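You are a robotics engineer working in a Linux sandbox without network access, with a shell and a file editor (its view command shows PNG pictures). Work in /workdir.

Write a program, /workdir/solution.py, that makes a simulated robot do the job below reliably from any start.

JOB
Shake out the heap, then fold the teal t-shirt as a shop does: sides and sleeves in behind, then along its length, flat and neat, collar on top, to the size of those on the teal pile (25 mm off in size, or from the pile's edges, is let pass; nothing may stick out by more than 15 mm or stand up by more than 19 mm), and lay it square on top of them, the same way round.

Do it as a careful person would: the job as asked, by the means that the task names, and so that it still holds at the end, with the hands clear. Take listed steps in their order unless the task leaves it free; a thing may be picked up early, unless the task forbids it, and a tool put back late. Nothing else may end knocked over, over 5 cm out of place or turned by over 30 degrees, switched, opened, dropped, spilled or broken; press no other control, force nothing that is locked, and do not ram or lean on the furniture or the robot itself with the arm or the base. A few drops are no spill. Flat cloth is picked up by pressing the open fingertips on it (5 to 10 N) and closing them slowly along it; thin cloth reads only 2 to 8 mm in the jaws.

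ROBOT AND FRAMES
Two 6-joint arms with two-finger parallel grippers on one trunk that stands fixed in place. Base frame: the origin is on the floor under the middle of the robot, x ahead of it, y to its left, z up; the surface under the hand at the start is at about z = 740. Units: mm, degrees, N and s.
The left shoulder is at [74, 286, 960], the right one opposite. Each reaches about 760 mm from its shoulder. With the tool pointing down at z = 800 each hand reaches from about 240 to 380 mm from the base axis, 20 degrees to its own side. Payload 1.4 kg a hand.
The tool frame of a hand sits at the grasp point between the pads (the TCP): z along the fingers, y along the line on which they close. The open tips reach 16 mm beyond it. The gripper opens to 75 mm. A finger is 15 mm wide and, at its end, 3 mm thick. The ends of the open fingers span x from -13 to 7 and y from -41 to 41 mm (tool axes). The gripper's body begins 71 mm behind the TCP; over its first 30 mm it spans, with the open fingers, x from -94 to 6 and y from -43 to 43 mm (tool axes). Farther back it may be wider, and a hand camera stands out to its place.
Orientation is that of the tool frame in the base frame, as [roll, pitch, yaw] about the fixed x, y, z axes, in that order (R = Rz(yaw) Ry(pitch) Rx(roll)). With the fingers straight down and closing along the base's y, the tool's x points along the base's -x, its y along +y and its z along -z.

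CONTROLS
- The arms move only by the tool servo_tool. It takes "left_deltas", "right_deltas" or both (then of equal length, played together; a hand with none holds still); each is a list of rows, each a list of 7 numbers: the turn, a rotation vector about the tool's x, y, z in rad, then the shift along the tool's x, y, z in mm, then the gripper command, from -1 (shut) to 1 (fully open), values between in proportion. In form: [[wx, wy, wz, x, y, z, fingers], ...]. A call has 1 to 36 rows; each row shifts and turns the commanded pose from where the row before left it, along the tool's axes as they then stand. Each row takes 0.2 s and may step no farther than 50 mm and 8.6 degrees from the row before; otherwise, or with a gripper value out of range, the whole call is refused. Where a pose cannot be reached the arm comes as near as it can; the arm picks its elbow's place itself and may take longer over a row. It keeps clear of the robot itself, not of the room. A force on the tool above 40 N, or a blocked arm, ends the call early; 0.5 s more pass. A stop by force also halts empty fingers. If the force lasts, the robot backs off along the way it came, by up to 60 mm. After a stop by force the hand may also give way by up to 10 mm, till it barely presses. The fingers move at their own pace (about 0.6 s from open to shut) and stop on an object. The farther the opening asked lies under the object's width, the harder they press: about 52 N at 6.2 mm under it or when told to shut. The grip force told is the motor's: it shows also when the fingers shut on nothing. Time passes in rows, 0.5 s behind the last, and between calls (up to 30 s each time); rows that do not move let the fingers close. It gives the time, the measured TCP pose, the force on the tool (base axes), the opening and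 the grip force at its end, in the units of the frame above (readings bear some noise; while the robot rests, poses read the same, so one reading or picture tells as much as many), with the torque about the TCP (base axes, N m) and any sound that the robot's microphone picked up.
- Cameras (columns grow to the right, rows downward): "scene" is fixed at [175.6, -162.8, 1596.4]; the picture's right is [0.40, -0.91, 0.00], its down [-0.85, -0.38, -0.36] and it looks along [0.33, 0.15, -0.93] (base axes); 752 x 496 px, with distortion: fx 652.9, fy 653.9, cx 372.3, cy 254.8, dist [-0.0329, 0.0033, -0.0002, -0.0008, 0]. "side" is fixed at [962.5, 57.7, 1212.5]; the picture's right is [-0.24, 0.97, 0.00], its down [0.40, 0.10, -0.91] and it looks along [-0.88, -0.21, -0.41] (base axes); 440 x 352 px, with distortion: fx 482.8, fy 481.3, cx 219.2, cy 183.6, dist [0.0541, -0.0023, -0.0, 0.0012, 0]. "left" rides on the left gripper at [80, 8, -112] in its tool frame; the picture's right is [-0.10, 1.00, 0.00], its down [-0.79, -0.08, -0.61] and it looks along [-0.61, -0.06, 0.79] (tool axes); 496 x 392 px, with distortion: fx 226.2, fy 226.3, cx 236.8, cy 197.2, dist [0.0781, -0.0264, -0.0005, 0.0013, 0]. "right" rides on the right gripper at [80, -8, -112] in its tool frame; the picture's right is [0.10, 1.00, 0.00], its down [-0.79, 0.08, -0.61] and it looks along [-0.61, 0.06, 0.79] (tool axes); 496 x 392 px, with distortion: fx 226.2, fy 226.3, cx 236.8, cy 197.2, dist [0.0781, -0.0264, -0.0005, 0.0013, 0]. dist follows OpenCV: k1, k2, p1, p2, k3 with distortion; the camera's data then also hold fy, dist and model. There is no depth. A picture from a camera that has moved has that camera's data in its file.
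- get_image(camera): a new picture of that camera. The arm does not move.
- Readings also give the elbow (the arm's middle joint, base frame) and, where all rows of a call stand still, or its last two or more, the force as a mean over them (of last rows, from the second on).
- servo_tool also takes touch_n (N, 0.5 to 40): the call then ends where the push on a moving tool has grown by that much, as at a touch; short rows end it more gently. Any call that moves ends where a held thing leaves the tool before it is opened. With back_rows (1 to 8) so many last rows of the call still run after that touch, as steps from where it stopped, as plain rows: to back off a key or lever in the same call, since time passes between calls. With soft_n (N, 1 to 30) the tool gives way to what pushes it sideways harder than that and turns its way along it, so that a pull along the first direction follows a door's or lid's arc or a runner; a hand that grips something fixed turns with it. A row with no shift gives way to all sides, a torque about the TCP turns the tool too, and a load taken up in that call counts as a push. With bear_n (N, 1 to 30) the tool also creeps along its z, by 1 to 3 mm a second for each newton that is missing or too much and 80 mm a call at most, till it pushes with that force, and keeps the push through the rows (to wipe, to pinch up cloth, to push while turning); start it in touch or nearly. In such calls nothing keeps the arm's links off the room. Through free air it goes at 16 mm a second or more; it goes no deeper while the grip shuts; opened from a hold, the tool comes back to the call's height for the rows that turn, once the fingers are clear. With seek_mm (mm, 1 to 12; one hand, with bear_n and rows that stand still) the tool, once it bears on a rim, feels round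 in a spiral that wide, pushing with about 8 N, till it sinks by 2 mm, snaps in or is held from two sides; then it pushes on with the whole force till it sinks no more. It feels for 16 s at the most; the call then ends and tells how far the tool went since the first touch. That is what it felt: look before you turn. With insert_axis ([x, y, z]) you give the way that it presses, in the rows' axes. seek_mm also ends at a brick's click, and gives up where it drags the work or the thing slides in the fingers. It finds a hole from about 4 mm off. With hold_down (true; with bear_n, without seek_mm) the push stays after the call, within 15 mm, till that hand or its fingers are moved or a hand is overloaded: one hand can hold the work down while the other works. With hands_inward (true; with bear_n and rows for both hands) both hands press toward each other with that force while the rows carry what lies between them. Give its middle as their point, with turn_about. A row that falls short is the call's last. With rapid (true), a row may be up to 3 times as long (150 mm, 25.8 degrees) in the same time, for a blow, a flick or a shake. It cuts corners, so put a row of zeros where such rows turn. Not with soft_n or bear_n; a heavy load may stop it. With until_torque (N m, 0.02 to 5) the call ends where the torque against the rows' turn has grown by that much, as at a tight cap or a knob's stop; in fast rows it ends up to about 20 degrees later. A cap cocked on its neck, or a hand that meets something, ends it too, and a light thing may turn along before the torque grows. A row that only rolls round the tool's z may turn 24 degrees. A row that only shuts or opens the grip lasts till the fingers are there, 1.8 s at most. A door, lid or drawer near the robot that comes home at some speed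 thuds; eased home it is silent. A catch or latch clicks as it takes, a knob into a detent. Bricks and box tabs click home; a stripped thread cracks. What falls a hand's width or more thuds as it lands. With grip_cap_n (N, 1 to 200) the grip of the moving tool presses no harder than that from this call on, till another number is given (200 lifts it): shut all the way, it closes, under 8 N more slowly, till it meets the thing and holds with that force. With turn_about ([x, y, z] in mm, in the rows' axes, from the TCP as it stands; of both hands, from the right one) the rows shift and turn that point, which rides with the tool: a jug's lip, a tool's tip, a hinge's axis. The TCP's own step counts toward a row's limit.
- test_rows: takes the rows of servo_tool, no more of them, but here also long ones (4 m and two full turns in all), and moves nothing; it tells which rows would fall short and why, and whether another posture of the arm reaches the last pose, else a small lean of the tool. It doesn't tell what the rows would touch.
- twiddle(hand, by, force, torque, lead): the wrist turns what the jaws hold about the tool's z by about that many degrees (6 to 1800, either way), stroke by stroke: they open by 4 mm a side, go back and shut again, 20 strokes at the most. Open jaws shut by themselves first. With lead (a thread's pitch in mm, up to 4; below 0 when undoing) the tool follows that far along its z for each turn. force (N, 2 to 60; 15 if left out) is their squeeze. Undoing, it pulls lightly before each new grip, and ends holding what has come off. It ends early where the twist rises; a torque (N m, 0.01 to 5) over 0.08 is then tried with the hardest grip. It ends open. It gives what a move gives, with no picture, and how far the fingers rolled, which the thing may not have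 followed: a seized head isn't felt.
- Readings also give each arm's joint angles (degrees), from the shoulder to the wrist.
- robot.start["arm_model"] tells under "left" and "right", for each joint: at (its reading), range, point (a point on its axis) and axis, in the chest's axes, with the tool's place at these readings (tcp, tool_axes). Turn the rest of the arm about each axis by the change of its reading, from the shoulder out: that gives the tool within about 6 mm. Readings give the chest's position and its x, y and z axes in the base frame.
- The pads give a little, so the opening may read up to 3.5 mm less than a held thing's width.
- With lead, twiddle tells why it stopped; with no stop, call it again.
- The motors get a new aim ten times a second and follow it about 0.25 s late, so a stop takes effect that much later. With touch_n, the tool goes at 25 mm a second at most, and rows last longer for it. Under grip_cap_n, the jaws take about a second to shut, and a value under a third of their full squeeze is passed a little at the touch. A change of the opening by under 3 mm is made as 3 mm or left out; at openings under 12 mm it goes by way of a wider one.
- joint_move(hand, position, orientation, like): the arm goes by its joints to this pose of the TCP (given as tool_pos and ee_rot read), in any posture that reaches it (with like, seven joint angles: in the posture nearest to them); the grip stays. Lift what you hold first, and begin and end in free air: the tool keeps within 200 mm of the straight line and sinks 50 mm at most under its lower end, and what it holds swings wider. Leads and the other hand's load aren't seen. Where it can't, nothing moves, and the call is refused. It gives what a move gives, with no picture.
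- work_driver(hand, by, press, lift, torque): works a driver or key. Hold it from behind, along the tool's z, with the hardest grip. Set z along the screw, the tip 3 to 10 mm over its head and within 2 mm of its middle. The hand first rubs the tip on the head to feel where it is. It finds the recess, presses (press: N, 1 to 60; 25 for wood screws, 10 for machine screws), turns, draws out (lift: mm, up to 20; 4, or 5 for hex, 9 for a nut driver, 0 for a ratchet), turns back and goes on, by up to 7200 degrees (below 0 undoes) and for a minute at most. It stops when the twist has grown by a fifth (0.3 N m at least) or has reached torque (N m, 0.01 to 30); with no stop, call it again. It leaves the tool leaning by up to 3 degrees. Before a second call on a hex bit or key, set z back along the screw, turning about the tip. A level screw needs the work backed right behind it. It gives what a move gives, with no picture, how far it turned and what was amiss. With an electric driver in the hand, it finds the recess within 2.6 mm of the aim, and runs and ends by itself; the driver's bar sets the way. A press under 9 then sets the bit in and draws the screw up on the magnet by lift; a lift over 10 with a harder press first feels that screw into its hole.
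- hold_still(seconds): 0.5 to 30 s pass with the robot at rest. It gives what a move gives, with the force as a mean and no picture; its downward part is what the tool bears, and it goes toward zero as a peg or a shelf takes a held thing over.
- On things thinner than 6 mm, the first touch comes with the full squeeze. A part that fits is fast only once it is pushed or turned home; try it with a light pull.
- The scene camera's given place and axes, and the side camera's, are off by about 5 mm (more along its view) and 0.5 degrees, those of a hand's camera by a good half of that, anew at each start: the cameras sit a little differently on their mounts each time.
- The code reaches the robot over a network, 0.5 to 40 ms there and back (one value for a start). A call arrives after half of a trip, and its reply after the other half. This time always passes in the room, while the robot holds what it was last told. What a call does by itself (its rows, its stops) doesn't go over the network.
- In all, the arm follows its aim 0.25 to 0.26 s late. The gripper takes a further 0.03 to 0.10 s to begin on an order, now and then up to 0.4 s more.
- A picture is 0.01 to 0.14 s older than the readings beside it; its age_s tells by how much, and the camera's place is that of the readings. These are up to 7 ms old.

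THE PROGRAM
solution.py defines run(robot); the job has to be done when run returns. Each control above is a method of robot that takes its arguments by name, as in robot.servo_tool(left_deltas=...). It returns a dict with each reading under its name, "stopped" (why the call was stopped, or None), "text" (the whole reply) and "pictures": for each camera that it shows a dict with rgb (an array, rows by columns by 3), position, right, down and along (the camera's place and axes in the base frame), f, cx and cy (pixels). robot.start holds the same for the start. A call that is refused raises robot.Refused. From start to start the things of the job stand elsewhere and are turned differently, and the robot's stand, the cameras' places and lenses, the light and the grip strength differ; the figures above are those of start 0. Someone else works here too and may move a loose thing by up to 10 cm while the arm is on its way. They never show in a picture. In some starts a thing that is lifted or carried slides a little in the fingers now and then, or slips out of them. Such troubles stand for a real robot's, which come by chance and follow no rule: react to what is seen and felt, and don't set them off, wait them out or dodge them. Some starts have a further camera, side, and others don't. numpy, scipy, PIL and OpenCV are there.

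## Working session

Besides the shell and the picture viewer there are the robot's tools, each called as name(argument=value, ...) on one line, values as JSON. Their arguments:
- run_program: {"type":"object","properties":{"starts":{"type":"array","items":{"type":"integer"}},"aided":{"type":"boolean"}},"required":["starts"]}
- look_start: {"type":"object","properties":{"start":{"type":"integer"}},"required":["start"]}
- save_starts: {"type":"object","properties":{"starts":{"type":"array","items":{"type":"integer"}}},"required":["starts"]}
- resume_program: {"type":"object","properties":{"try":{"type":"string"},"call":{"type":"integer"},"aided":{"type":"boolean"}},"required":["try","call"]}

Start 0 reads:
time_s: 0.0
left_tool_pos: [270.8, 36.6, 996.2]
left_ee_rot: [180.0, 0.4, 179.8]
left_contact_force: [0.1, -0.4, 0.7]
left_moment: [-0.01, 0.01, -0.01]
left_grip_width: 75.0
left_grip_force: 0.1
left_joint angles: [46.1, 21.1, 0.0, 75.6, 83.0, 90.3, 45.8]
left_elbow: [140.0, 217.0, 1206.1]
right_tool_pos: [321.7, -226.2, 995.7]
right_ee_rot: [179.6, -0.1, -180.0]
right_contact_force: [0.7, 0.0, -0.1]
right_moment: [0.01, 0.02, -0.01]
right_grip_width: 75.0
right_grip_force: 0.0
right_joint angles: [13.3, 9.4, 0.0, 90.9, 79.8, 89.6, 13.3]
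right_elbow: [120.9, -285.0, 1220.1]
chest position: [-0.2, 0.1, 960.1]
chest axes: [[1.0, 0.0, 0.0], [0.0, 1.0, 0.0], [0.0, 0.0, 1.0]]
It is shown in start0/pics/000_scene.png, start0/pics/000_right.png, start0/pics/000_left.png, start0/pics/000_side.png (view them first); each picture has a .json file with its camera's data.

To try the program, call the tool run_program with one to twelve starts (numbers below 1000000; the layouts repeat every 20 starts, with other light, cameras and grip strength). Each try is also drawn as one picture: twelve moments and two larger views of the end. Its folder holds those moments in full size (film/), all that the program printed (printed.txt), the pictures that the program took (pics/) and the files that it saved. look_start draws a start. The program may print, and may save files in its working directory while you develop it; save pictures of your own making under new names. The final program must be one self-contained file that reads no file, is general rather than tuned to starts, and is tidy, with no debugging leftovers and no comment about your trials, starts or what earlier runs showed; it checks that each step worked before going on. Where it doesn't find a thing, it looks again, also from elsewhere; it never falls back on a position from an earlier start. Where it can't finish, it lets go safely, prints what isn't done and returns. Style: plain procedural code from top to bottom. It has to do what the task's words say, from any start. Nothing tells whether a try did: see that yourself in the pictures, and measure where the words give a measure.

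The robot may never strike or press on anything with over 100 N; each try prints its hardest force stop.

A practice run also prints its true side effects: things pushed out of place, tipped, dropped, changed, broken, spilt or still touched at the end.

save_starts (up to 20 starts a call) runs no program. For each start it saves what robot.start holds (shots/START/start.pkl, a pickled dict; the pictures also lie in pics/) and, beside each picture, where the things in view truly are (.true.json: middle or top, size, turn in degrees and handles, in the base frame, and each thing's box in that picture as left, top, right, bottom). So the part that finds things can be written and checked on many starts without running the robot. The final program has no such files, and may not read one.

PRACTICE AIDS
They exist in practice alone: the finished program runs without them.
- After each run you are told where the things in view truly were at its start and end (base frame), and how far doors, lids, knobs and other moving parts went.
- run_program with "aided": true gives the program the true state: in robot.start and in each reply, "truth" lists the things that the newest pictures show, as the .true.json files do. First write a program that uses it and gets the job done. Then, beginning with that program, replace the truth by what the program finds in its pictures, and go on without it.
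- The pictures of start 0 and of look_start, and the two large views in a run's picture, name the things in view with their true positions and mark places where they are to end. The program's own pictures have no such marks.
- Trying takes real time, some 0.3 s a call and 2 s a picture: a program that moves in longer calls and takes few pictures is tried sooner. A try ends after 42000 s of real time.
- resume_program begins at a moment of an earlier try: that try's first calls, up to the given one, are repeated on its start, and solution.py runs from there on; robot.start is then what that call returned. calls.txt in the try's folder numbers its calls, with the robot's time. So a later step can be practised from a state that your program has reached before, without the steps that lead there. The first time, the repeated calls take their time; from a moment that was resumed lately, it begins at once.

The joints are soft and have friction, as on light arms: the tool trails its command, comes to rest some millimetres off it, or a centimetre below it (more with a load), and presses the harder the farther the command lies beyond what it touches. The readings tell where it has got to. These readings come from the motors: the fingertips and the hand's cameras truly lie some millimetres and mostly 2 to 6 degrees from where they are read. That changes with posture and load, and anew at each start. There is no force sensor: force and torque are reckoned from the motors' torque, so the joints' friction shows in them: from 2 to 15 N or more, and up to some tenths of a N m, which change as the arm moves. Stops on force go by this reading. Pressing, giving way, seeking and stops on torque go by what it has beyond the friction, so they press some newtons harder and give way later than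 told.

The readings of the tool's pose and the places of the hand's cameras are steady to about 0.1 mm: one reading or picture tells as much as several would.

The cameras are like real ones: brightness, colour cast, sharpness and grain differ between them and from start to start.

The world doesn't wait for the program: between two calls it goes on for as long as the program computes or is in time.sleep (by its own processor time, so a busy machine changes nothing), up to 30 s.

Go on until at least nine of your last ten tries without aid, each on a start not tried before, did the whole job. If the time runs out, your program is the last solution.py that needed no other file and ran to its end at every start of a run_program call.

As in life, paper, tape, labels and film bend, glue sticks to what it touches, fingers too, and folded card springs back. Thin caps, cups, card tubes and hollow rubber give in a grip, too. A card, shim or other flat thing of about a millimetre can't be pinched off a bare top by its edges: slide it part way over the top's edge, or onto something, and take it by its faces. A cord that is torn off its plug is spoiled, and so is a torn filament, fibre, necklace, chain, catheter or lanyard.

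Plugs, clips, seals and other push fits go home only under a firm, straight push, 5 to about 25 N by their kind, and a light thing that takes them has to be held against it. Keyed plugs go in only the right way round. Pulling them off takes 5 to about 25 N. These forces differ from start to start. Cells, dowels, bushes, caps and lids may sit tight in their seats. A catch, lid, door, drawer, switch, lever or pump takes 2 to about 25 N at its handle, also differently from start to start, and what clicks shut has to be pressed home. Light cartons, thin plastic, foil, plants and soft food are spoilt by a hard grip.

```bash
cd /workdir; ls -laR . | head -50; cat start0/pics/*.json; nproc; free -g; python3 -V
```

```text
.:
total 16
drwxr-xr-x  4 agent agent 4096 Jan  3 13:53 .
drwxr-xr-x 22 root  root  4096 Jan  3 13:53 ..
drwxr-xr-x  2 agent agent 4096 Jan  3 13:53 pics
drwxr-xr-x  3 agent agent 4096 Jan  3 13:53 start0

./pics:
total 8
drwxr-xr-x 2 agent agent 4096 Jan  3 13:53 .
drwxr-xr-x 4 agent agent 4096 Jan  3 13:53 ..

./start0:
total 12
drwxr-xr-x 3 agent agent 4096 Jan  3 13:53 .
drwxr-xr-x 4 agent agent 4096 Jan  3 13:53 ..
drwxr-xr-x 2 agent agent 4096 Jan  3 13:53 pics

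./start0/pics:
total 1180
drwxr-xr-x 2 agent agent   4096 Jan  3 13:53 .
drwxr-xr-x 3 agent agent   4096 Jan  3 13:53 ..
-rw-r--r-- 1 agent agent    275 Jan  1  1970 000_left.json
-rw-r--r-- 1 agent agent 266326 Jan  1  1970 000_left.png
-rw-r--r-- 1 agent agent    275 Jan  1  1970 000_right.json
-rw-r--r-- 1 agent agent 241742 Jan  1  1970 000_right.png
-rw-r--r-- 1 agent agent    277 Jan  1  1970 000_scene.json
-rw-r--r-- 1 agent agent 459880 Jan  1  1970 000_scene.png
-rw-r--r-- 1 agent agent    269 Jan  1  1970 000_side.json
-rw-r--r-- 1 agent agent 202267 Jan  1  1970 000_side.png
{"position": [189.3, 45.1, 1106.8], "right": [0.1005, 0.9949, -0.001], "down": [0.7833, -0.0785, 0.6167], "along": [0.6134, -0.0626, -0.7872], "f": 226.2, "cx": 236.8, "cy": 197.2, "fy": 226.3, "dist": [0.0781, -0.0264, -0.0005, 0.0013, 0], "model": "radial", "age_s": 0.032}{"position": [241.6, -233.9, 1107.5], "right": [-0.0985, 0.9951, 0.0066], "down": [0.7887, 0.074, 0.6103], "along": [0.6068, 0.0653, -0.7922], "f": 226.2, "cx": 236.8, "cy": 197.2, "fy": 226.3, "dist": [0.0781, -0.0264, -0.0005, 0.0013, 0], "model": "radial", "age_s": 0.022}{"position": [175.6, -162.8, 1596.4], "right": [0.4046, -0.9145, 0.0], "down": [-0.8515, -0.3768, -0.3646], "along": [0.3334, 0.1475, -0.9312], "f": 652.9, "cx": 372.3, "cy": 254.8, "fy": 653.9, "dist": [-0.0329, 0.0033, -0.0002, -0.0008, 0], "model": "radial", "age_s": 0.047}{"position": [962.5, 57.7, 1212.5], "right": [-0.2352, 0.972, 0.0], "down": [0.4032, 0.0975, -0.9099], "along": [-0.8844, -0.214, -0.4148], "f": 482.8, "cx": 219.2, "cy": 183.6, "fy": 481.3, "dist": [0.0541, -0.0023, -0.0, 0.0012, 0], "model": "radial", "age_s": 0.089}2
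               total        used        free      shared  buff/cache   available
Mem:               3           0           3           0           0           3
Swap:              0           0           0
Python 3.13.15
```

View /workdir/start0/pics/000_scene.png

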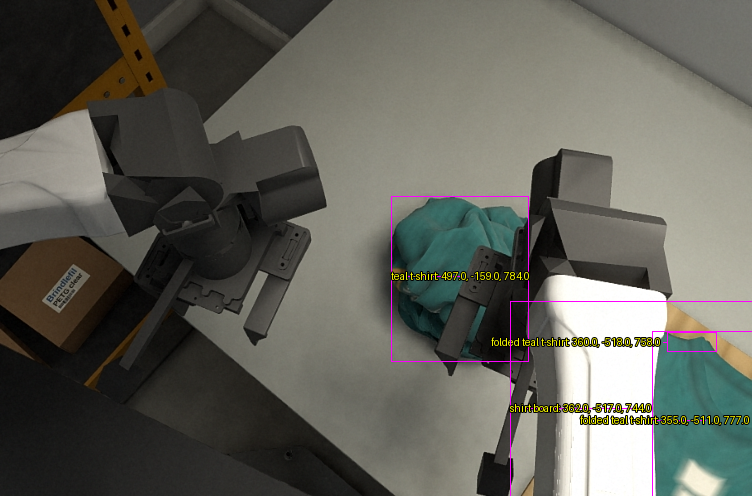

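View /workdir/start0/pics/000_right.png

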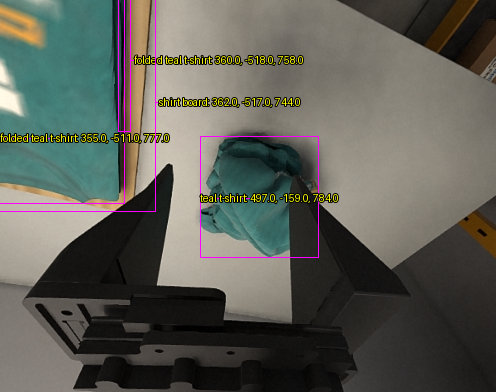

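View /workdir/start0/pics/000_left.png

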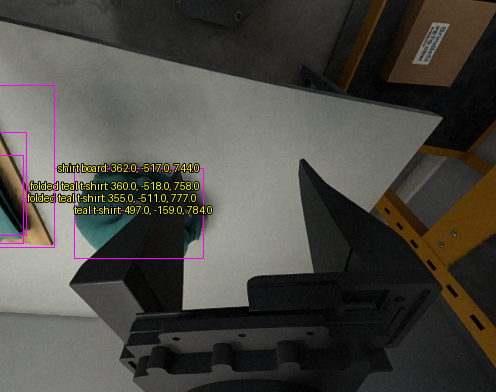

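View /workdir/start0/pics/000_side.png

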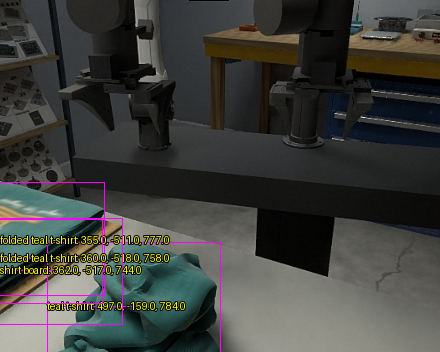

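save_starts(starts=[0,1,2,3,4,5,6,7,8,9,10,11,12,13,14,15,16,17,18,19])

```text
shots/0: start.pkl, pics/000_scene.true.json, pics/000_right.true.json, pics/000_left.true.json, pics/000_side.true.json
shots/1: start.pkl, pics/000_scene.true.json, pics/000_right.true.json, pics/000_left.true.json, pics/000_side.true.json
shots/2: start.pkl, pics/000_scene.true.json, pics/000_right.true.json, pics/000_left.true.json, pics/000_side.true.json
shots/3: start.pkl, pics/000_scene.true.json, pics/000_right.true.json, pics/000_left.true.json, pics/000_side.true.json
shots/4: start.pkl, pics/000_scene.true.json, pics/000_right.true.json, pics/000_left.true.json, pics/000_side.true.json
shots/5: start.pkl, pics/000_scene.true.json, pics/000_right.true.json, pics/000_left.true.json, pics/000_side.true.json
shots/6: start.pkl, pics/000_scene.true.json, pics/000_right.true.json, pics/000_left.true.json, pics/000_side.true.json
shots/7: start.pkl, pics/000_scene.true.json, pics/000_right.true.json, pics/000_left.true.json, pics/000_side.true.json
shots/8: start.pkl, pics/000_scene.true.json, pics/000_right.true.json, pics/000_left.true.json, pics/000_side.true.json
shots/9: start.pkl, pics/000_scene.true.json, pics/000_right.true.json, pics/000_left.true.json, pics/000_side.true.json
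shots/10: start.pkl, pics/000_scene.true.json, pics/000_right.true.json, pics/000_left.true.json, pics/000_side.true.json
shots/11: start.pkl, pics/000_scene.true.json, pics/000_right.true.json, pics/000_left.true.json, pics/000_side.true.json
shots/12: start.pkl, pics/000_scene.true.json, pics/000_right.true.json, pics/000_left.true.json, pics/000_side.true.json
shots/13: start.pkl, pics/000_scene.true.json, pics/000_right.true.json, pics/000_left.true.json, pics/000_side.true.json
shots/14: start.pkl, pics/000_scene.true.json, pics/000_right.true.json, pics/000_left.true.json, pics/000_side.true.json
shots/15: start.pkl, pics/000_scene.true.json, pics/000_right.true.json, pics/000_left.true.json, pics/000_side.true.json
shots/16: start.pkl, pics/000_scene.true.json, pics/000_right.true.json, pics/000_left.true.json, pics/000_side.true.json
shots/17: start.pkl, pics/000_scene.true.json, pics/000_right.true.json, pics/000_left.true.json, pics/000_side.true.json
shots/18: start.pkl, pics/000_scene.true.json, pics/000_right.true.json, pics/000_left.true.json, pics/000_side.true.json
shots/19: start.pkl, pics/000_scene.true.json, pics/000_right.true.json, pics/000_left.true.json, pics/000_side.true.json
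```

```bash
cd /workdir; ls -R shots/0; for f in shots/0/pics/*.true.json; do echo $f; cat $f; echo; done; python3 -c "
import pickle
d=pickle.load(open('shots/0/start.pkl','rb'))
for k,v in d.items():
    if k=='pictures':
        for c,p in v.items(): print(c,{a:(b if a!='rgb' else b.shape) for a,b in p.items()})
    else: print(k,v)
"; pip list 2>/dev/null; which gcc g++ cc
```

```text
shots/0:
pics
start.pkl

shots/0/pics:
000_left.json
000_left.png
000_left.true.json
000_right.json
000_right.png
000_right.true.json
000_scene.json
000_scene.png
000_scene.true.json
000_side.json
000_side.png
000_side.true.json
shots/0/pics/000_left.true.json
{"time_s": 0.0, "things": [{"name": "teal t-shirt", "centre": [497.0, -159.0, 784.0], "corners": [[594.0, -72.0, 750.0], [440.0, -79.0, 801.0], [406.0, -229.0, 743.0], [621.0, -259.0, 747.0]], "top_z": 884.0, "own_corners": [[482.0, -252.0, 744.0], [482.0, -144.0, 742.0], [599.0, -268.0, 752.0], [422.0, -211.0, 741.0]], "lies_open": 0.12, "neck": [556.0, -61.0, 745.0], "box": [74, 168, 203, 258]}, {"name": "folded teal t-shirt", "centre": [355.0, -511.0, 777.0], "size": [286.0, 372.0, 20.0], "yaw": -103.0, "tilt": 0, "foot_top_z": [768.0, 787.0], "box": [-22, 155, 23, 243]}, {"name": "folded teal t-shirt", "centre": [360.0, -518.0, 758.0], "size": [286.0, 372.0, 20.0], "yaw": -105.0, "tilt": 0, "foot_top_z": [748.0, 768.0], "box": [-22, 132, 26, 235]}, {"name": "shirt board", "centre": [362.0, -517.0, 744.0], "size": [320.0, 390.0, 8.0], "yaw": -104.0, "tilt": 0, "foot_top_z": [740.0, 748.0], "box": [-22, 85, 54, 247]}]}
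shots/0/pics/000_right.true.json
{"time_s": 0.0, "things": [{"name": "teal t-shirt", "centre": [497.0, -159.0, 784.0], "corners": [[594.0, -72.0, 750.0], [440.0, -79.0, 801.0], [406.0, -229.0, 743.0], [621.0, -259.0, 747.0]], "top_z": 884.0, "own_corners": [[482.0, -252.0, 744.0], [482.0, -144.0, 742.0], [599.0, -268.0, 752.0], [422.0, -211.0, 741.0]], "lies_open": 0.12, "neck": [556.0, -61.0, 745.0], "box": [200, 136, 318, 257]}, {"name": "folded teal t-shirt", "centre": [355.0, -511.0, 777.0], "size": [286.0, 372.0, 20.0], "yaw": -103.0, "tilt": 0, "foot_top_z": [768.0, 787.0], "box": [-22, -5, 124, 203]}, {"name": "folded teal t-shirt", "centre": [360.0, -518.0, 758.0], "size": [286.0, 372.0, 20.0], "yaw": -105.0, "tilt": 0, "foot_top_z": [748.0, 768.0], "box": [118, -5, 130, 131]}, {"name": "shirt board", "centre": [362.0, -517.0, 744.0], "size": [320.0, 390.0, 8.0], "yaw": -104.0, "tilt": 0, "foot_top_z": [740.0, 748.0], "box": [-13, -6, 155, 211]}]}
shots/0/pics/000_scene.true.json
{"time_s": 0.0, "things": [{"name": "teal t-shirt", "centre": [497.0, -159.0, 784.0], "corners": [[594.0, -72.0, 750.0], [440.0, -79.0, 801.0], [406.0, -229.0, 743.0], [621.0, -259.0, 747.0]], "top_z": 884.0, "own_corners": [[482.0, -252.0, 744.0], [482.0, -144.0, 742.0], [599.0, -268.0, 752.0], [422.0, -211.0, 741.0]], "lies_open": 0.12, "neck": [556.0, -61.0, 745.0], "box": [391, 196, 528, 361]}, {"name": "folded teal t-shirt", "centre": [355.0, -511.0, 777.0], "size": [286.0, 372.0, 20.0], "yaw": -103.0, "tilt": 0, "foot_top_z": [768.0, 787.0], "box": [652, 331, 759, 511]}, {"name": "folded teal t-shirt", "centre": [360.0, -518.0, 758.0], "size": [286.0, 372.0, 20.0], "yaw": -105.0, "tilt": 0, "foot_top_z": [748.0, 768.0], "box": [667, 332, 716, 351]}, {"name": "shirt board", "centre":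 [362.0, -517.0, 744.0], "size": [320.0, 390.0, 8.0], "yaw": -104.0, "tilt": 0, "foot_top_z": [740.0, 748.0], "box": [510, 301, 759, 512]}]}
shots/0/pics/000_side.true.json
{"time_s": 0.0, "things": [{"name": "teal t-shirt", "centre": [497.0, -159.0, 784.0], "corners": [[594.0, -72.0, 750.0], [440.0, -79.0, 801.0], [406.0, -229.0, 743.0], [621.0, -259.0, 747.0]], "top_z": 884.0, "own_corners": [[482.0, -252.0, 744.0], [482.0, -144.0, 742.0], [599.0, -268.0, 752.0], [422.0, -211.0, 741.0]], "lies_open": 0.12, "neck": [556.0, -61.0, 745.0], "box": [47, 242, 220, 368]}, {"name": "folded teal t-shirt", "centre": [355.0, -511.0, 777.0], "size": [286.0, 372.0, 20.0], "yaw": -103.0, "tilt": 0, "foot_top_z": [768.0, 787.0], "box": [-13, 182, 104, 295]}, {"name": "folded teal t-shirt", "centre": [360.0, -518.0, 758.0], "size": [286.0, 372.0, 20.0], "yaw": -105.0, "tilt": 0, "foot_top_z": [748.0, 768.0], "box": [-13, 219, 102, 303]}, {"name": "shirt board", "centre": [362.0, -517.0, 744.0], "size": [320.0, 390.0, 8.0], "yaw": -104.0, "tilt": 0, "foot_top_z": [740.0, 748.0], "box": [-13, 218, 122, 324]}]}
stopped None
text time_s: 0.0
left_tool_pos: [270.8, 36.6, 996.2]
left_ee_rot: [180.0, 0.4, 179.8]
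left_contact_force: [0.1, -0.4, 0.7]
left_moment: [-0.01, 0.01, -0.01]
left_grip_width: 75.0
left_grip_force: 0.1
left_joint angles: [46.1, 21.1, 0.0, 75.6, 83.0, 90.3, 45.8]
left_elbow: [140.0, 217.0, 1206.1]
right_tool_pos: [321.7, -226.2, 995.7]
right_ee_rot: [179.6, -0.1, -180.0]
right_contact_force: [0.7, 0.0, -0.1]
right_moment: [0.01, 0.02, -0.01]
right_grip_width: 75.0
right_grip_force: 0.0
right_joint angles: [13.3, 9.4, 0.0, 90.9, 79.8, 89.6, 13.3]
right_elbow: [120.9, -285.0, 1220.1]
chest position: [-0.2, 0.1, 960.1]
chest axes: [[1.0, 0.0, 0.0], [0.0, 1.0, 0.0], [0.0, 0.0, 1.0]]
time_s 0.0
left_tool_pos [270.8, 36.6, 996.2]
left_ee_rot [180.0, 0.4, 179.8]
left_contact_force [0.1, -0.4, 0.7]
left_moment [-0.01, 0.01, -0.01]
left_grip_width 75.0
left_grip_force 0.1
left_joint angles [46.1, 21.1, 0.0, 75.6, 83.0, 90.3, 45.8]
left_elbow [140.0, 217.0, 1206.1]
right_tool_pos [321.7, -226.2, 995.7]
right_ee_rot [179.6, -0.1, -180.0]
right_contact_force [0.7, 0.0, -0.1]
right_moment [0.01, 0.02, -0.01]
right_grip_width 75.0
right_grip_force 0.0
right_joint angles [13.3, 9.4, 0.0, 90.9, 79.8, 89.6, 13.3]
right_elbow [120.9, -285.0, 1220.1]
chest position [-0.2, 0.1, 960.1]
chest axes [[1.0, 0.0, 0.0], [0.0, 1.0, 0.0], [0.0, 0.0, 1.0]]
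scene {'position': array([ 175.6, -162.8, 1596.4]), 'right': array([ 0.4046, -0.9145,  0.    ]), 'down': array([-0.8515, -0.3768, -0.3646]), 'along': array([ 0.3334,  0.1475, -0.9312]), 'f': 652.9, 'cx': 372.3, 'cy': 254.8, 'fy': 653.9, 'dist': array([-0.0329,  0.0033, -0.0002, -0.0008,  0.    ]), 'model': 'radial', 'age_s': 0.047, 'rgb': (496, 752, 3)}
right {'position': array([ 241.6, -233.9, 1107.5]), 'right': array([-0.0985,  0.9951,  0.0066]), 'down': array([0.7887, 0.074 , 0.6103]), 'along': array([ 0.6068,  0.0653, -0.7922]), 'f': 226.2, 'cx': 236.8, 'cy': 197.2, 'fy': 226.3, 'dist': array([ 0.0781, -0.0264, -0.0005,  0.0013,  0.    ]), 'model': 'radial', 'age_s': 0.022, 'rgb': (392, 496, 3)}
left {'position': array([ 189.3,   45.1, 1106.8]), 'right': array([ 0.1005,  0.9949, -0.001 ]), 'down': array([ 0.7833, -0.0785,  0.6167]), 'along': array([ 0.6134, -0.0626, -0.7872]), 'f': 226.2, 'cx': 236.8, 'cy': 197.2, 'fy': 226.3, 'dist': array([ 0.0781, -0.0264, -0.0005,  0.0013,  0.    ]), 'model': 'radial', 'age_s': 0.032, 'rgb': (392, 496, 3)}
side {'position': array([ 962.5,   57.7, 1212.5]), 'right': array([-0.2352,  0.972 ,  0.    ]), 'down': array([ 0.4032,  0.0975, -0.9099]), 'along': array([-0.8844, -0.214 , -0.4148]), 'f': 482.8, 'cx': 219.2, 'cy': 183.6, 'fy': 481.3, 'dist': array([ 0.0541, -0.0023, -0.    ,  0.0012,  0.    ]), 'model': 'radial', 'age_s': 0.089, 'rgb': (352, 440, 3)}
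arm_model {'left': {'at': [46.08, 21.11, 0.0, 75.65, 82.98, 90.27, 45.84], 'range': [[-148.0, 173.0], [-88.0, 118.0], [0.0, 0.0], [2.0, 175.0], [-88.0, 88.0], [2.0, 178.0], [-118.0, 118.0]], 'point': [[60.0, 300.0, -40.9], [73.9, 285.6, 0.0], [73.9, 285.6, 0.0], [139.8, 217.1, 246.3], [313.5, 36.8, 277.0], [341.1, 8.1, 203.2], [314.0, 36.5, 167.7]], 'axis': [[0.0, 0.0, -1.0], [0.7203, 0.6937, 0.0], [0.0, 0.0, 0.0], [0.7203, 0.6937, 0.0], [0.7203, 0.6937, 0.0], [0.6937, -0.7203, 0.0046], [-0.0066, 0.0, 1.0]], 'slides': [False, False, False, False, False, False, False], 'tcp': [270.8, 36.7, 36.4], 'tool_axes': [[-1.0, 0.0042, -0.0066], [0.0042, 1.0, 0.0], [0.0066, 0.0, -1.0]]}, 'right': {'at': [13.33, 9.37, 0.0, 90.9, 79.75, 89.56, 13.34], 'range': [[-148.0, 173.0], [-88.0, 118.0], [0.0, 0.0], [2.0, 175.0], [-88.0, 88.0], [2.0, 178.0], [-118.0, 118.0]], 'point': [[60.0, -300.0, -40.9], [79.5, -295.4, 0.0], [79.5, -295.4, 0.0], [121.3, -285.5, 260.5], [366.3, -227.4, 275.9], [404.7, -218.3, 201.9], [366.2, -227.2, 166.6]], 'axis': [[0.0, 0.0, 1.0], [-0.2305, 0.9731, 0.0], [0.0, 0.0, 0.0], [-0.2305, 0.9731, 0.0], [-0.2305, 0.9731, 0.0], [-0.9731, -0.2305, 0.0002], [-0.002, 0.0074, -1.0]], 'slides': [False, False, False, False, False, False, False], 'tcp': [321.9, -226.2, 35.7], 'tool_axes': [[-1.0, 0.0002, 0.002], [0.0002, 1.0, 0.0074], [-0.002, 0.0074, -1.0]]}}which: no gcc in (/usr/local/sbin:/usr/local/bin:/usr/sbin:/usr/bin:/sbin:/bin)
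which: no g++ in (/usr/local/sbin:/usr/local/bin:/usr/sbin:/usr/bin:/sbin:/bin)
which: no cc in (/usr/local/sbin:/usr/local/bin:/usr/sbin:/usr/bin:/sbin:/bin)
```

```bash
cd /workdir; mkdir -p w; cat > w/mont.py <<'E'
import pickle,cv2,numpy as np
for cam,sz in (('scene',(470,310)),):
  for part in (0,1):
    ims=[]
    for s in range(part*10,part*10+10):
        d=pickle.load(open(f'shots/{s}/start.pkl','rb'))
        im=cv2.resize(np.asarray(d['pictures'][cam]['rgb'])[:,:,::-1],sz,interpolation=cv2.INTER_AREA).copy()
        cv2.putText(im,str(s),(5,25),0,0.9,(0,255,255),2)
        ims.append(im)
    while len(ims)%3: ims.append(ims[0]*0)
    cv2.imwrite(f'w/m_{cam}{part}.png',np.vstack([np.hstack(ims[i:i+3]) for i in range(0,len(ims),3)]))
E
python3 w/mont.py
python3 - <<'E'
import json,glob,pickle
for s in range(20):
    seen={}
    for f in glob.glob(f'shots/{s}/pics/*.true.json'):
        j=json.load(open(f))
        for t in (j if isinstance(j,list) else j.get('things',j)):
            t=dict(t); 
            for k in list(t):
                if 'box' in k: t.pop(k)
            seen[json.dumps(t)]=1
    print(s)
    for k in seen: print('   ',k)
E
```

```text
0
    {"name": "teal t-shirt", "centre": [497.0, -159.0, 784.0], "corners": [[594.0, -72.0, 750.0], [440.0, -79.0, 801.0], [406.0, -229.0, 743.0], [621.0, -259.0, 747.0]], "top_z": 884.0, "own_corners": [[482.0, -252.0, 744.0], [482.0, -144.0, 742.0], [599.0, -268.0, 752.0], [422.0, -211.0, 741.0]], "lies_open": 0.12, "neck": [556.0, -61.0, 745.0]}
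    {"name": "folded teal t-shirt", "centre": [355.0, -511.0, 777.0], "size": [286.0, 372.0, 20.0], "yaw": -103.0, "tilt": 0, "foot_top_z": [768.0, 787.0]}
    {"name": "folded teal t-shirt", "centre": [360.0, -518.0, 758.0], "size": [286.0, 372.0, 20.0], "yaw": -105.0, "tilt": 0, "foot_top_z": [748.0, 768.0]}
    {"name": "shirt board", "centre": [362.0, -517.0, 744.0], "size": [320.0, 390.0, 8.0], "yaw": -104.0, "tilt": 0, "foot_top_z": [740.0, 748.0]}
1
    {"name": "teal t-shirt", "centre": [451.0, -127.0, 784.0], "corners": [[536.0, -28.0, 750.0], [385.0, -54.0, 801.0], [369.0, -207.0, 743.0], [587.0, -210.0, 747.0]], "top_z": 884.0, "own_corners": [[447.0, -221.0, 744.0], [434.0, -114.0, 742.0], [566.0, -222.0, 752.0], [383.0, -187.0, 741.0]], "lies_open": 0.12, "neck": [497.0, -22.0, 745.0]}
    {"name": "folded teal t-shirt", "centre": [357.0, -501.0, 777.0], "size": [286.0, 372.0, 20.0], "yaw": -97.0, "tilt": 0, "foot_top_z": [768.0, 787.0]}
    {"name": "folded teal t-shirt", "centre": [362.0, -507.0, 758.0], "size": [286.0, 372.0, 20.0], "yaw": -100.0, "tilt": 0, "foot_top_z": [748.0, 768.0]}
    {"name": "shirt board", "centre": [364.0, -506.0, 744.0], "size": [320.0, 390.0, 8.0], "yaw": -99.0, "tilt": 0, "foot_top_z": [740.0, 748.0]}
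2
    {"name": "teal t-shirt", "centre": [505.0, -103.0, 784.0], "corners": [[582.0, -18.0, 743.0], [364.0, -28.0, 747.0], [426.0, -207.0, 750.0], [576.0, -172.0, 801.0]], "top_z": 884.0, "own_corners": [[503.0, -9.0, 744.0], [523.0, -115.0, 742.0], [385.0, -15.0, 752.0], [569.0, -38.0, 741.0]], "lies_open": 0.12, "neck": [466.0, -210.0, 745.0]}
    {"name": "smoked cupboard door", "centre": [-58.0, 462.0, 1228.0], "handles": [[-218.0, 448.0, 884.0]], "moves": "turns", "axis": [0.0, 0.0, 1.0], "pivot": [199.0, 440.0, 860.0], "now": 0.0, "shut_open": [0.0, 110.0]}
3
    {"name": "teal t-shirt", "centre": [503.0, -74.0, 784.0], "corners": [[579.0, 12.0, 743.0], [362.0, -1.0, 747.0], [426.0, -179.0, 750.0], [575.0, -142.0, 801.0]], "top_z": 884.0, "own_corners": [[500.0, 20.0, 744.0], [521.0, -86.0, 742.0], [382.0, 13.0, 752.0], [566.0, -8.0, 741.0]], "lies_open": 0.12, "neck": [465.0, -182.0, 745.0]}
    {"name": "folded teal t-shirt", "centre": [392.0, -472.0, 777.0], "size": [286.0, 372.0, 20.0], "yaw": -86.0, "tilt": 0, "foot_top_z": [768.0, 787.0]}
    {"name": "folded teal t-shirt", "centre": [398.0, -477.0, 758.0], "size": [286.0, 372.0, 20.0], "yaw": -89.0, "tilt": 0, "foot_top_z": [748.0, 768.0]}
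    {"name": "shirt board", "centre": [400.0, -475.0, 744.0], "size": [320.0, 390.0, 8.0], "yaw": -88.0, "tilt": 0, "foot_top_z": [740.0, 748.0]}
    {"name": "smoked cupboard door", "centre": [-67.0, 484.0, 1228.0], "handles": [[-227.0, 468.0, 884.0]], "moves": "turns", "axis": [0.0, 0.0, 1.0], "pivot": [190.0, 465.0, 860.0], "now": 0.0, "shut_open": [0.0, 110.0]}
4
    {"name": "teal t-shirt", "centre": [514.0, -155.0, 784.0], "corners": [[602.0, -81.0, 743.0], [385.0, -61.0, 747.0], [422.0, -247.0, 750.0], [575.0, -232.0, 801.0]], "top_z": 884.0, "own_corners": [[525.0, -61.0, 744.0], [530.0, -169.0, 742.0], [407.0, -51.0, 752.0], [586.0, -99.0, 741.0]], "lies_open": 0.12, "neck": [461.0, -256.0, 745.0]}
    {"name": "smoked cupboard door", "centre": [33.0, 481.0, 1228.0], "handles": [[-128.0, 489.0, 884.0]], "moves": "turns", "axis": [0.0, 0.0, 1.0], "pivot": [285.0, 425.0, 860.0], "now": 0.0, "shut_open": [0.0, 110.0]}
5
    {"name": "teal t-shirt", "centre": [487.0, -131.0, 784.0], "corners": [[571.0, -52.0, 743.0], [353.0, -45.0, 747.0], [401.0, -228.0, 750.0], [553.0, -205.0, 801.0]], "top_z": 884.0, "own_corners": [[493.0, -37.0, 744.0], [504.0, -144.0, 742.0], [375.0, -33.0, 752.0], [557.0, -71.0, 741.0]], "lies_open": 0.12, "neck": [440.0, -235.0, 745.0]}
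6
    {"name": "teal t-shirt", "centre": [518.0, -56.0, 784.0], "corners": [[586.0, 36.0, 743.0], [371.0, 4.0, 747.0], [451.0, -168.0, 750.0], [596.0, -117.0, 801.0]], "top_z": 884.0, "own_corners": [[507.0, 37.0, 744.0], [537.0, -67.0, 742.0], [390.0, 19.0, 752.0], [576.0, 14.0, 741.0]], "lies_open": 0.12, "neck": [491.0, -167.0, 745.0]}
    {"name": "folded teal t-shirt", "centre": [426.0, -487.0, 777.0], "size": [286.0, 372.0, 20.0], "yaw": -85.0, "tilt": 0, "foot_top_z": [768.0, 787.0]}
    {"name": "folded teal t-shirt", "centre": [433.0, -492.0, 758.0], "size": [286.0, 372.0, 20.0], "yaw": -88.0, "tilt": 0, "foot_top_z": [748.0, 768.0]}
    {"name": "shirt board", "centre": [435.0, -491.0, 744.0], "size": [320.0, 390.0, 8.0], "yaw": -86.0, "tilt": 0, "foot_top_z": [740.0, 748.0]}
7
    {"name": "teal t-shirt", "centre": [452.0, -151.0, 784.0], "corners": [[544.0, -59.0, 750.0], [391.0, -74.0, 801.0], [365.0, -226.0, 743.0], [582.0, -244.0, 747.0]], "top_z": 884.0, "own_corners": [[442.0, -245.0, 744.0], [436.0, -137.0, 742.0], [560.0, -255.0, 752.0], [380.0, -207.0, 741.0]], "lies_open": 0.12, "neck": [505.0, -50.0, 745.0]}
    {"name": "folded teal t-shirt", "centre": [326.0, -578.0, 777.0], "size": [286.0, 372.0, 20.0], "yaw": -88.0, "tilt": 0, "foot_top_z": [768.0, 787.0]}
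    {"name": "folded teal t-shirt", "centre": [333.0, -583.0, 758.0], "size": [286.0, 372.0, 20.0], "yaw": -90.0, "tilt": 0, "foot_top_z": [748.0, 768.0]}
    {"name": "shirt board", "centre": [334.0, -582.0, 744.0], "size": [320.0, 390.0, 8.0], "yaw": -89.0, "tilt": 0, "foot_top_z": [740.0, 748.0]}
8
    {"name": "teal t-shirt", "centre": [458.0, -81.0, 784.0], "corners": [[532.0, 26.0, 750.0], [384.0, -15.0, 801.0], [384.0, -169.0, 743.0], [601.0, -150.0, 747.0]], "top_z": 884.0, "own_corners": [[463.0, -175.0, 744.0], [440.0, -70.0, 742.0], [581.0, -164.0, 752.0], [396.0, -148.0, 741.0]], "lies_open": 0.12, "neck": [492.0, 28.0, 745.0]}
    {"name": "folded teal t-shirt", "centre": [398.0, -516.0, 777.0], "size": [286.0, 372.0, 20.0], "yaw": -96.0, "tilt": 0, "foot_top_z": [768.0, 787.0]}
    {"name": "folded teal t-shirt", "centre": [404.0, -522.0, 758.0], "size": [286.0, 372.0, 20.0], "yaw": -98.0, "tilt": 0, "foot_top_z": [748.0, 768.0]}
9
    {"name": "teal t-shirt", "centre": [493.0, -118.0, 784.0], "corners": [[575.0, -37.0, 743.0], [357.0, -35.0, 747.0], [408.0, -217.0, 750.0], [560.0, -190.0, 801.0]], "top_z": 884.0, "own_corners": [[497.0, -24.0, 744.0], [510.0, -131.0, 742.0], [378.0, -23.0, 752.0], [561.0, -57.0, 741.0]], "lies_open": 0.12, "neck": [448.0, -223.0, 745.0]}
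10
    {"name": "teal t-shirt", "centre": [538.0, 20.0, 784.0], "corners": [[596.0, 119.0, 743.0], [385.0, 65.0, 747.0], [482.0, -97.0, 750.0], [621.0, -33.0, 801.0]], "top_z": 884.0, "own_corners": [[517.0, 112.0, 744.0], [558.0, 12.0, 742.0], [403.0, 83.0, 752.0], [588.0, 96.0, 741.0]], "lies_open": 0.12, "neck": [521.0, -93.0, 745.0]}
11
    {"name": "teal t-shirt", "centre": [533.0, -44.0, 784.0], "corners": [[604.0, 46.0, 743.0], [388.0, 21.0, 747.0], [461.0, -153.0, 750.0], [609.0, -108.0, 801.0]], "top_z": 884.0, "own_corners": [[525.0, 49.0, 744.0], [552.0, -55.0, 742.0], [408.0, 36.0, 752.0], [593.0, 24.0, 741.0]], "lies_open": 0.12, "neck": [501.0, -154.0, 745.0]}
    {"name": "folded teal t-shirt", "centre": [446.0, -513.0, 777.0], "size": [286.0, 372.0, 20.0], "yaw": -91.0, "tilt": 0, "foot_top_z": [768.0, 787.0]}
    {"name": "folded teal t-shirt", "centre": [452.0, -519.0, 758.0], "size": [286.0, 372.0, 20.0], "yaw": -93.0, "tilt": 0, "foot_top_z": [748.0, 768.0]}
    {"name": "shirt board", "centre": [454.0, -517.0, 744.0], "size": [320.0, 390.0, 8.0], "yaw": -92.0, "tilt": 0, "foot_top_z": [740.0, 748.0]}
    {"name": "smoked cupboard door", "centre": [-65.0, 483.0, 1228.0], "handles": [[-224.0, 459.0, 884.0]], "moves": "turns", "axis": [0.0, 0.0, 1.0], "pivot": [193.0, 478.0, 860.0], "now": 0.0, "shut_open": [0.0, 110.0]}
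12
    {"name": "teal t-shirt", "centre": [468.0, 49.0, 784.0], "corners": [[510.0, 172.0, 750.0], [379.0, 91.0, 801.0], [422.0, -56.0, 743.0], [625.0, 22.0, 747.0]], "top_z": 884.0, "own_corners": [[500.0, -40.0, 744.0], [448.0, 55.0, 742.0], [610.0, 3.0, 752.0], [428.0, -33.0, 741.0]], "lies_open": 0.12, "neck": [472.0, 163.0, 745.0]}
    {"name": "folded teal t-shirt", "centre": [536.0, -378.0, 777.0], "size": [286.0, 372.0, 20.0], "yaw": -75.0, "tilt": 0, "foot_top_z": [768.0, 787.0]}
    {"name": "folded teal t-shirt", "centre": [544.0, -382.0, 758.0], "size": [286.0, 372.0, 20.0], "yaw": -78.0, "tilt": 0, "foot_top_z": [748.0, 768.0]}
    {"name": "shirt board", "centre": [545.0, -380.0, 744.0], "size": [320.0, 390.0, 8.0], "yaw": -77.0, "tilt": 0, "foot_top_z": [740.0, 748.0]}
13
    {"name": "teal t-shirt", "centre": [526.0, 46.0, 784.0], "corners": [[580.0, 148.0, 743.0], [372.0, 85.0, 747.0], [475.0, -73.0, 750.0], [612.0, -3.0, 801.0]], "top_z": 884.0, "own_corners": [[502.0, 137.0, 744.0], [546.0, 39.0, 742.0], [388.0, 103.0, 752.0], [573.0, 125.0, 741.0]], "lies_open": 0.12, "neck": [514.0, -67.0, 745.0]}
    {"name": "folded teal t-shirt", "centre": [569.0, -344.0, 777.0], "size": [286.0, 372.0, 20.0], "yaw": -72.0, "tilt": 0, "foot_top_z": [768.0, 787.0]}
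    {"name": "folded teal t-shirt", "centre": [576.0, -347.0, 758.0], "size": [286.0, 372.0, 20.0], "yaw": -75.0, "tilt": 0, "foot_top_z": [748.0, 768.0]}
    {"name": "shirt board", "centre": [578.0, -345.0, 744.0], "size": [320.0, 390.0, 8.0], "yaw": -73.0, "tilt": 0, "foot_top_z": [740.0, 748.0]}
14
    {"name": "teal t-shirt", "centre": [478.0, 39.0, 784.0], "corners": [[524.0, 162.0, 750.0], [390.0, 85.0, 801.0], [429.0, -64.0, 743.0], [634.0, 8.0, 747.0]], "top_z": 884.0, "own_corners": [[506.0, -50.0, 744.0], [457.0, 46.0, 742.0], [618.0, -11.0, 752.0], [435.0, -41.0, 741.0]], "lies_open": 0.12, "neck": [484.0, 153.0, 745.0]}
    {"name": "folded teal t-shirt", "centre": [510.0, -378.0, 777.0], "size": [286.0, 372.0, 20.0], "yaw": -79.0, "tilt": 0, "foot_top_z": [768.0, 787.0]}
    {"name": "folded teal t-shirt", "centre": [517.0, -383.0, 758.0], "size": [286.0, 372.0, 20.0], "yaw": -82.0, "tilt": 0, "foot_top_z": [748.0, 768.0]}
    {"name": "shirt board", "centre": [519.0, -381.0, 744.0], "size": [320.0, 390.0, 8.0], "yaw": -80.0, "tilt": 0, "foot_top_z": [740.0, 748.0]}
15
    {"name": "teal t-shirt", "centre": [462.0, -71.0, 784.0], "corners": [[532.0, 39.0, 750.0], [386.0, -8.0, 801.0], [392.0, -161.0, 743.0], [608.0, -134.0, 747.0]], "top_z": 884.0, "own_corners": [[471.0, -164.0, 744.0], [443.0, -60.0, 742.0], [588.0, -149.0, 752.0], [403.0, -140.0, 741.0]], "lies_open": 0.12, "neck": [493.0, 39.0, 745.0]}
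    {"name": "folded teal t-shirt", "centre": [406.0, -522.0, 777.0], "size": [286.0, 372.0, 20.0], "yaw": -84.0, "tilt": 0, "foot_top_z": [768.0, 787.0]}
    {"name": "folded teal t-shirt", "centre": [413.0, -527.0, 758.0], "size": [286.0, 372.0, 20.0], "yaw": -86.0, "tilt": 0, "foot_top_z": [748.0, 768.0]}
16
    {"name": "teal t-shirt", "centre": [531.0, -40.0, 784.0], "corners": [[598.0, 53.0, 743.0], [383.0, 19.0, 747.0], [464.0, -152.0, 750.0], [609.0, -100.0, 801.0]], "top_z": 884.0, "own_corners": [[519.0, 53.0, 744.0], [550.0, -50.0, 742.0], [402.0, 34.0, 752.0], [587.0, 31.0, 741.0]], "lies_open": 0.12, "neck": [504.0, -151.0, 745.0]}
    {"name": "smoked cupboard door", "centre": [-91.0, 459.0, 1228.0], "handles": [[-249.0, 428.0, 884.0]], "moves": "turns", "axis": [0.0, 0.0, 1.0], "pivot": [167.0, 466.0, 860.0], "now": 0.0, "shut_open": [0.0, 110.0]}
17
    {"name": "teal t-shirt", "centre": [477.0, -121.0, 784.0], "corners": [[555.0, -17.0, 750.0], [406.0, -52.0, 801.0], [400.0, -206.0, 743.0], [617.0, -196.0, 747.0]], "top_z": 884.0, "own_corners": [[478.0, -215.0, 744.0], [459.0, -109.0, 742.0], [596.0, -209.0, 752.0], [412.0, -185.0, 741.0]], "lies_open": 0.12, "neck": [516.0, -13.0, 745.0]}
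    {"name": "folded teal t-shirt", "centre": [410.0, -528.0, 777.0], "size": [286.0, 372.0, 20.0], "yaw": -84.0, "tilt": 0, "foot_top_z": [768.0, 787.0]}
    {"name": "folded teal t-shirt", "centre": [417.0, -533.0, 758.0], "size": [286.0, 372.0, 20.0], "yaw": -86.0, "tilt": 0, "foot_top_z": [748.0, 768.0]}
    {"name": "shirt board", "centre": [418.0, -531.0, 744.0], "size": [320.0, 390.0, 8.0], "yaw": -85.0, "tilt": 0, "foot_top_z": [740.0, 748.0]}
18
    {"name": "teal t-shirt", "centre": [512.0, 26.0, 784.0], "corners": [[566.0, 128.0, 743.0], [358.0, 65.0, 747.0], [461.0, -94.0, 750.0], [598.0, -23.0, 801.0]], "top_z": 884.0, "own_corners": [[488.0, 117.0, 744.0], [533.0, 19.0, 742.0], [375.0, 83.0, 752.0], [559.0, 105.0, 741.0]], "lies_open": 0.12, "neck": [501.0, -87.0, 745.0]}
19
    {"name": "teal t-shirt", "centre": [534.0, 63.0, 784.0], "corners": [[584.0, 167.0, 743.0], [378.0, 96.0, 747.0], [488.0, -59.0, 750.0], [622.0, 17.0, 801.0]], "top_z": 884.0, "own_corners": [[506.0, 153.0, 744.0], [555.0, 57.0, 742.0], [394.0, 115.0, 752.0], [578.0, 143.0, 741.0]], "lies_open": 0.12, "neck": [527.0, -51.0, 745.0]}
```

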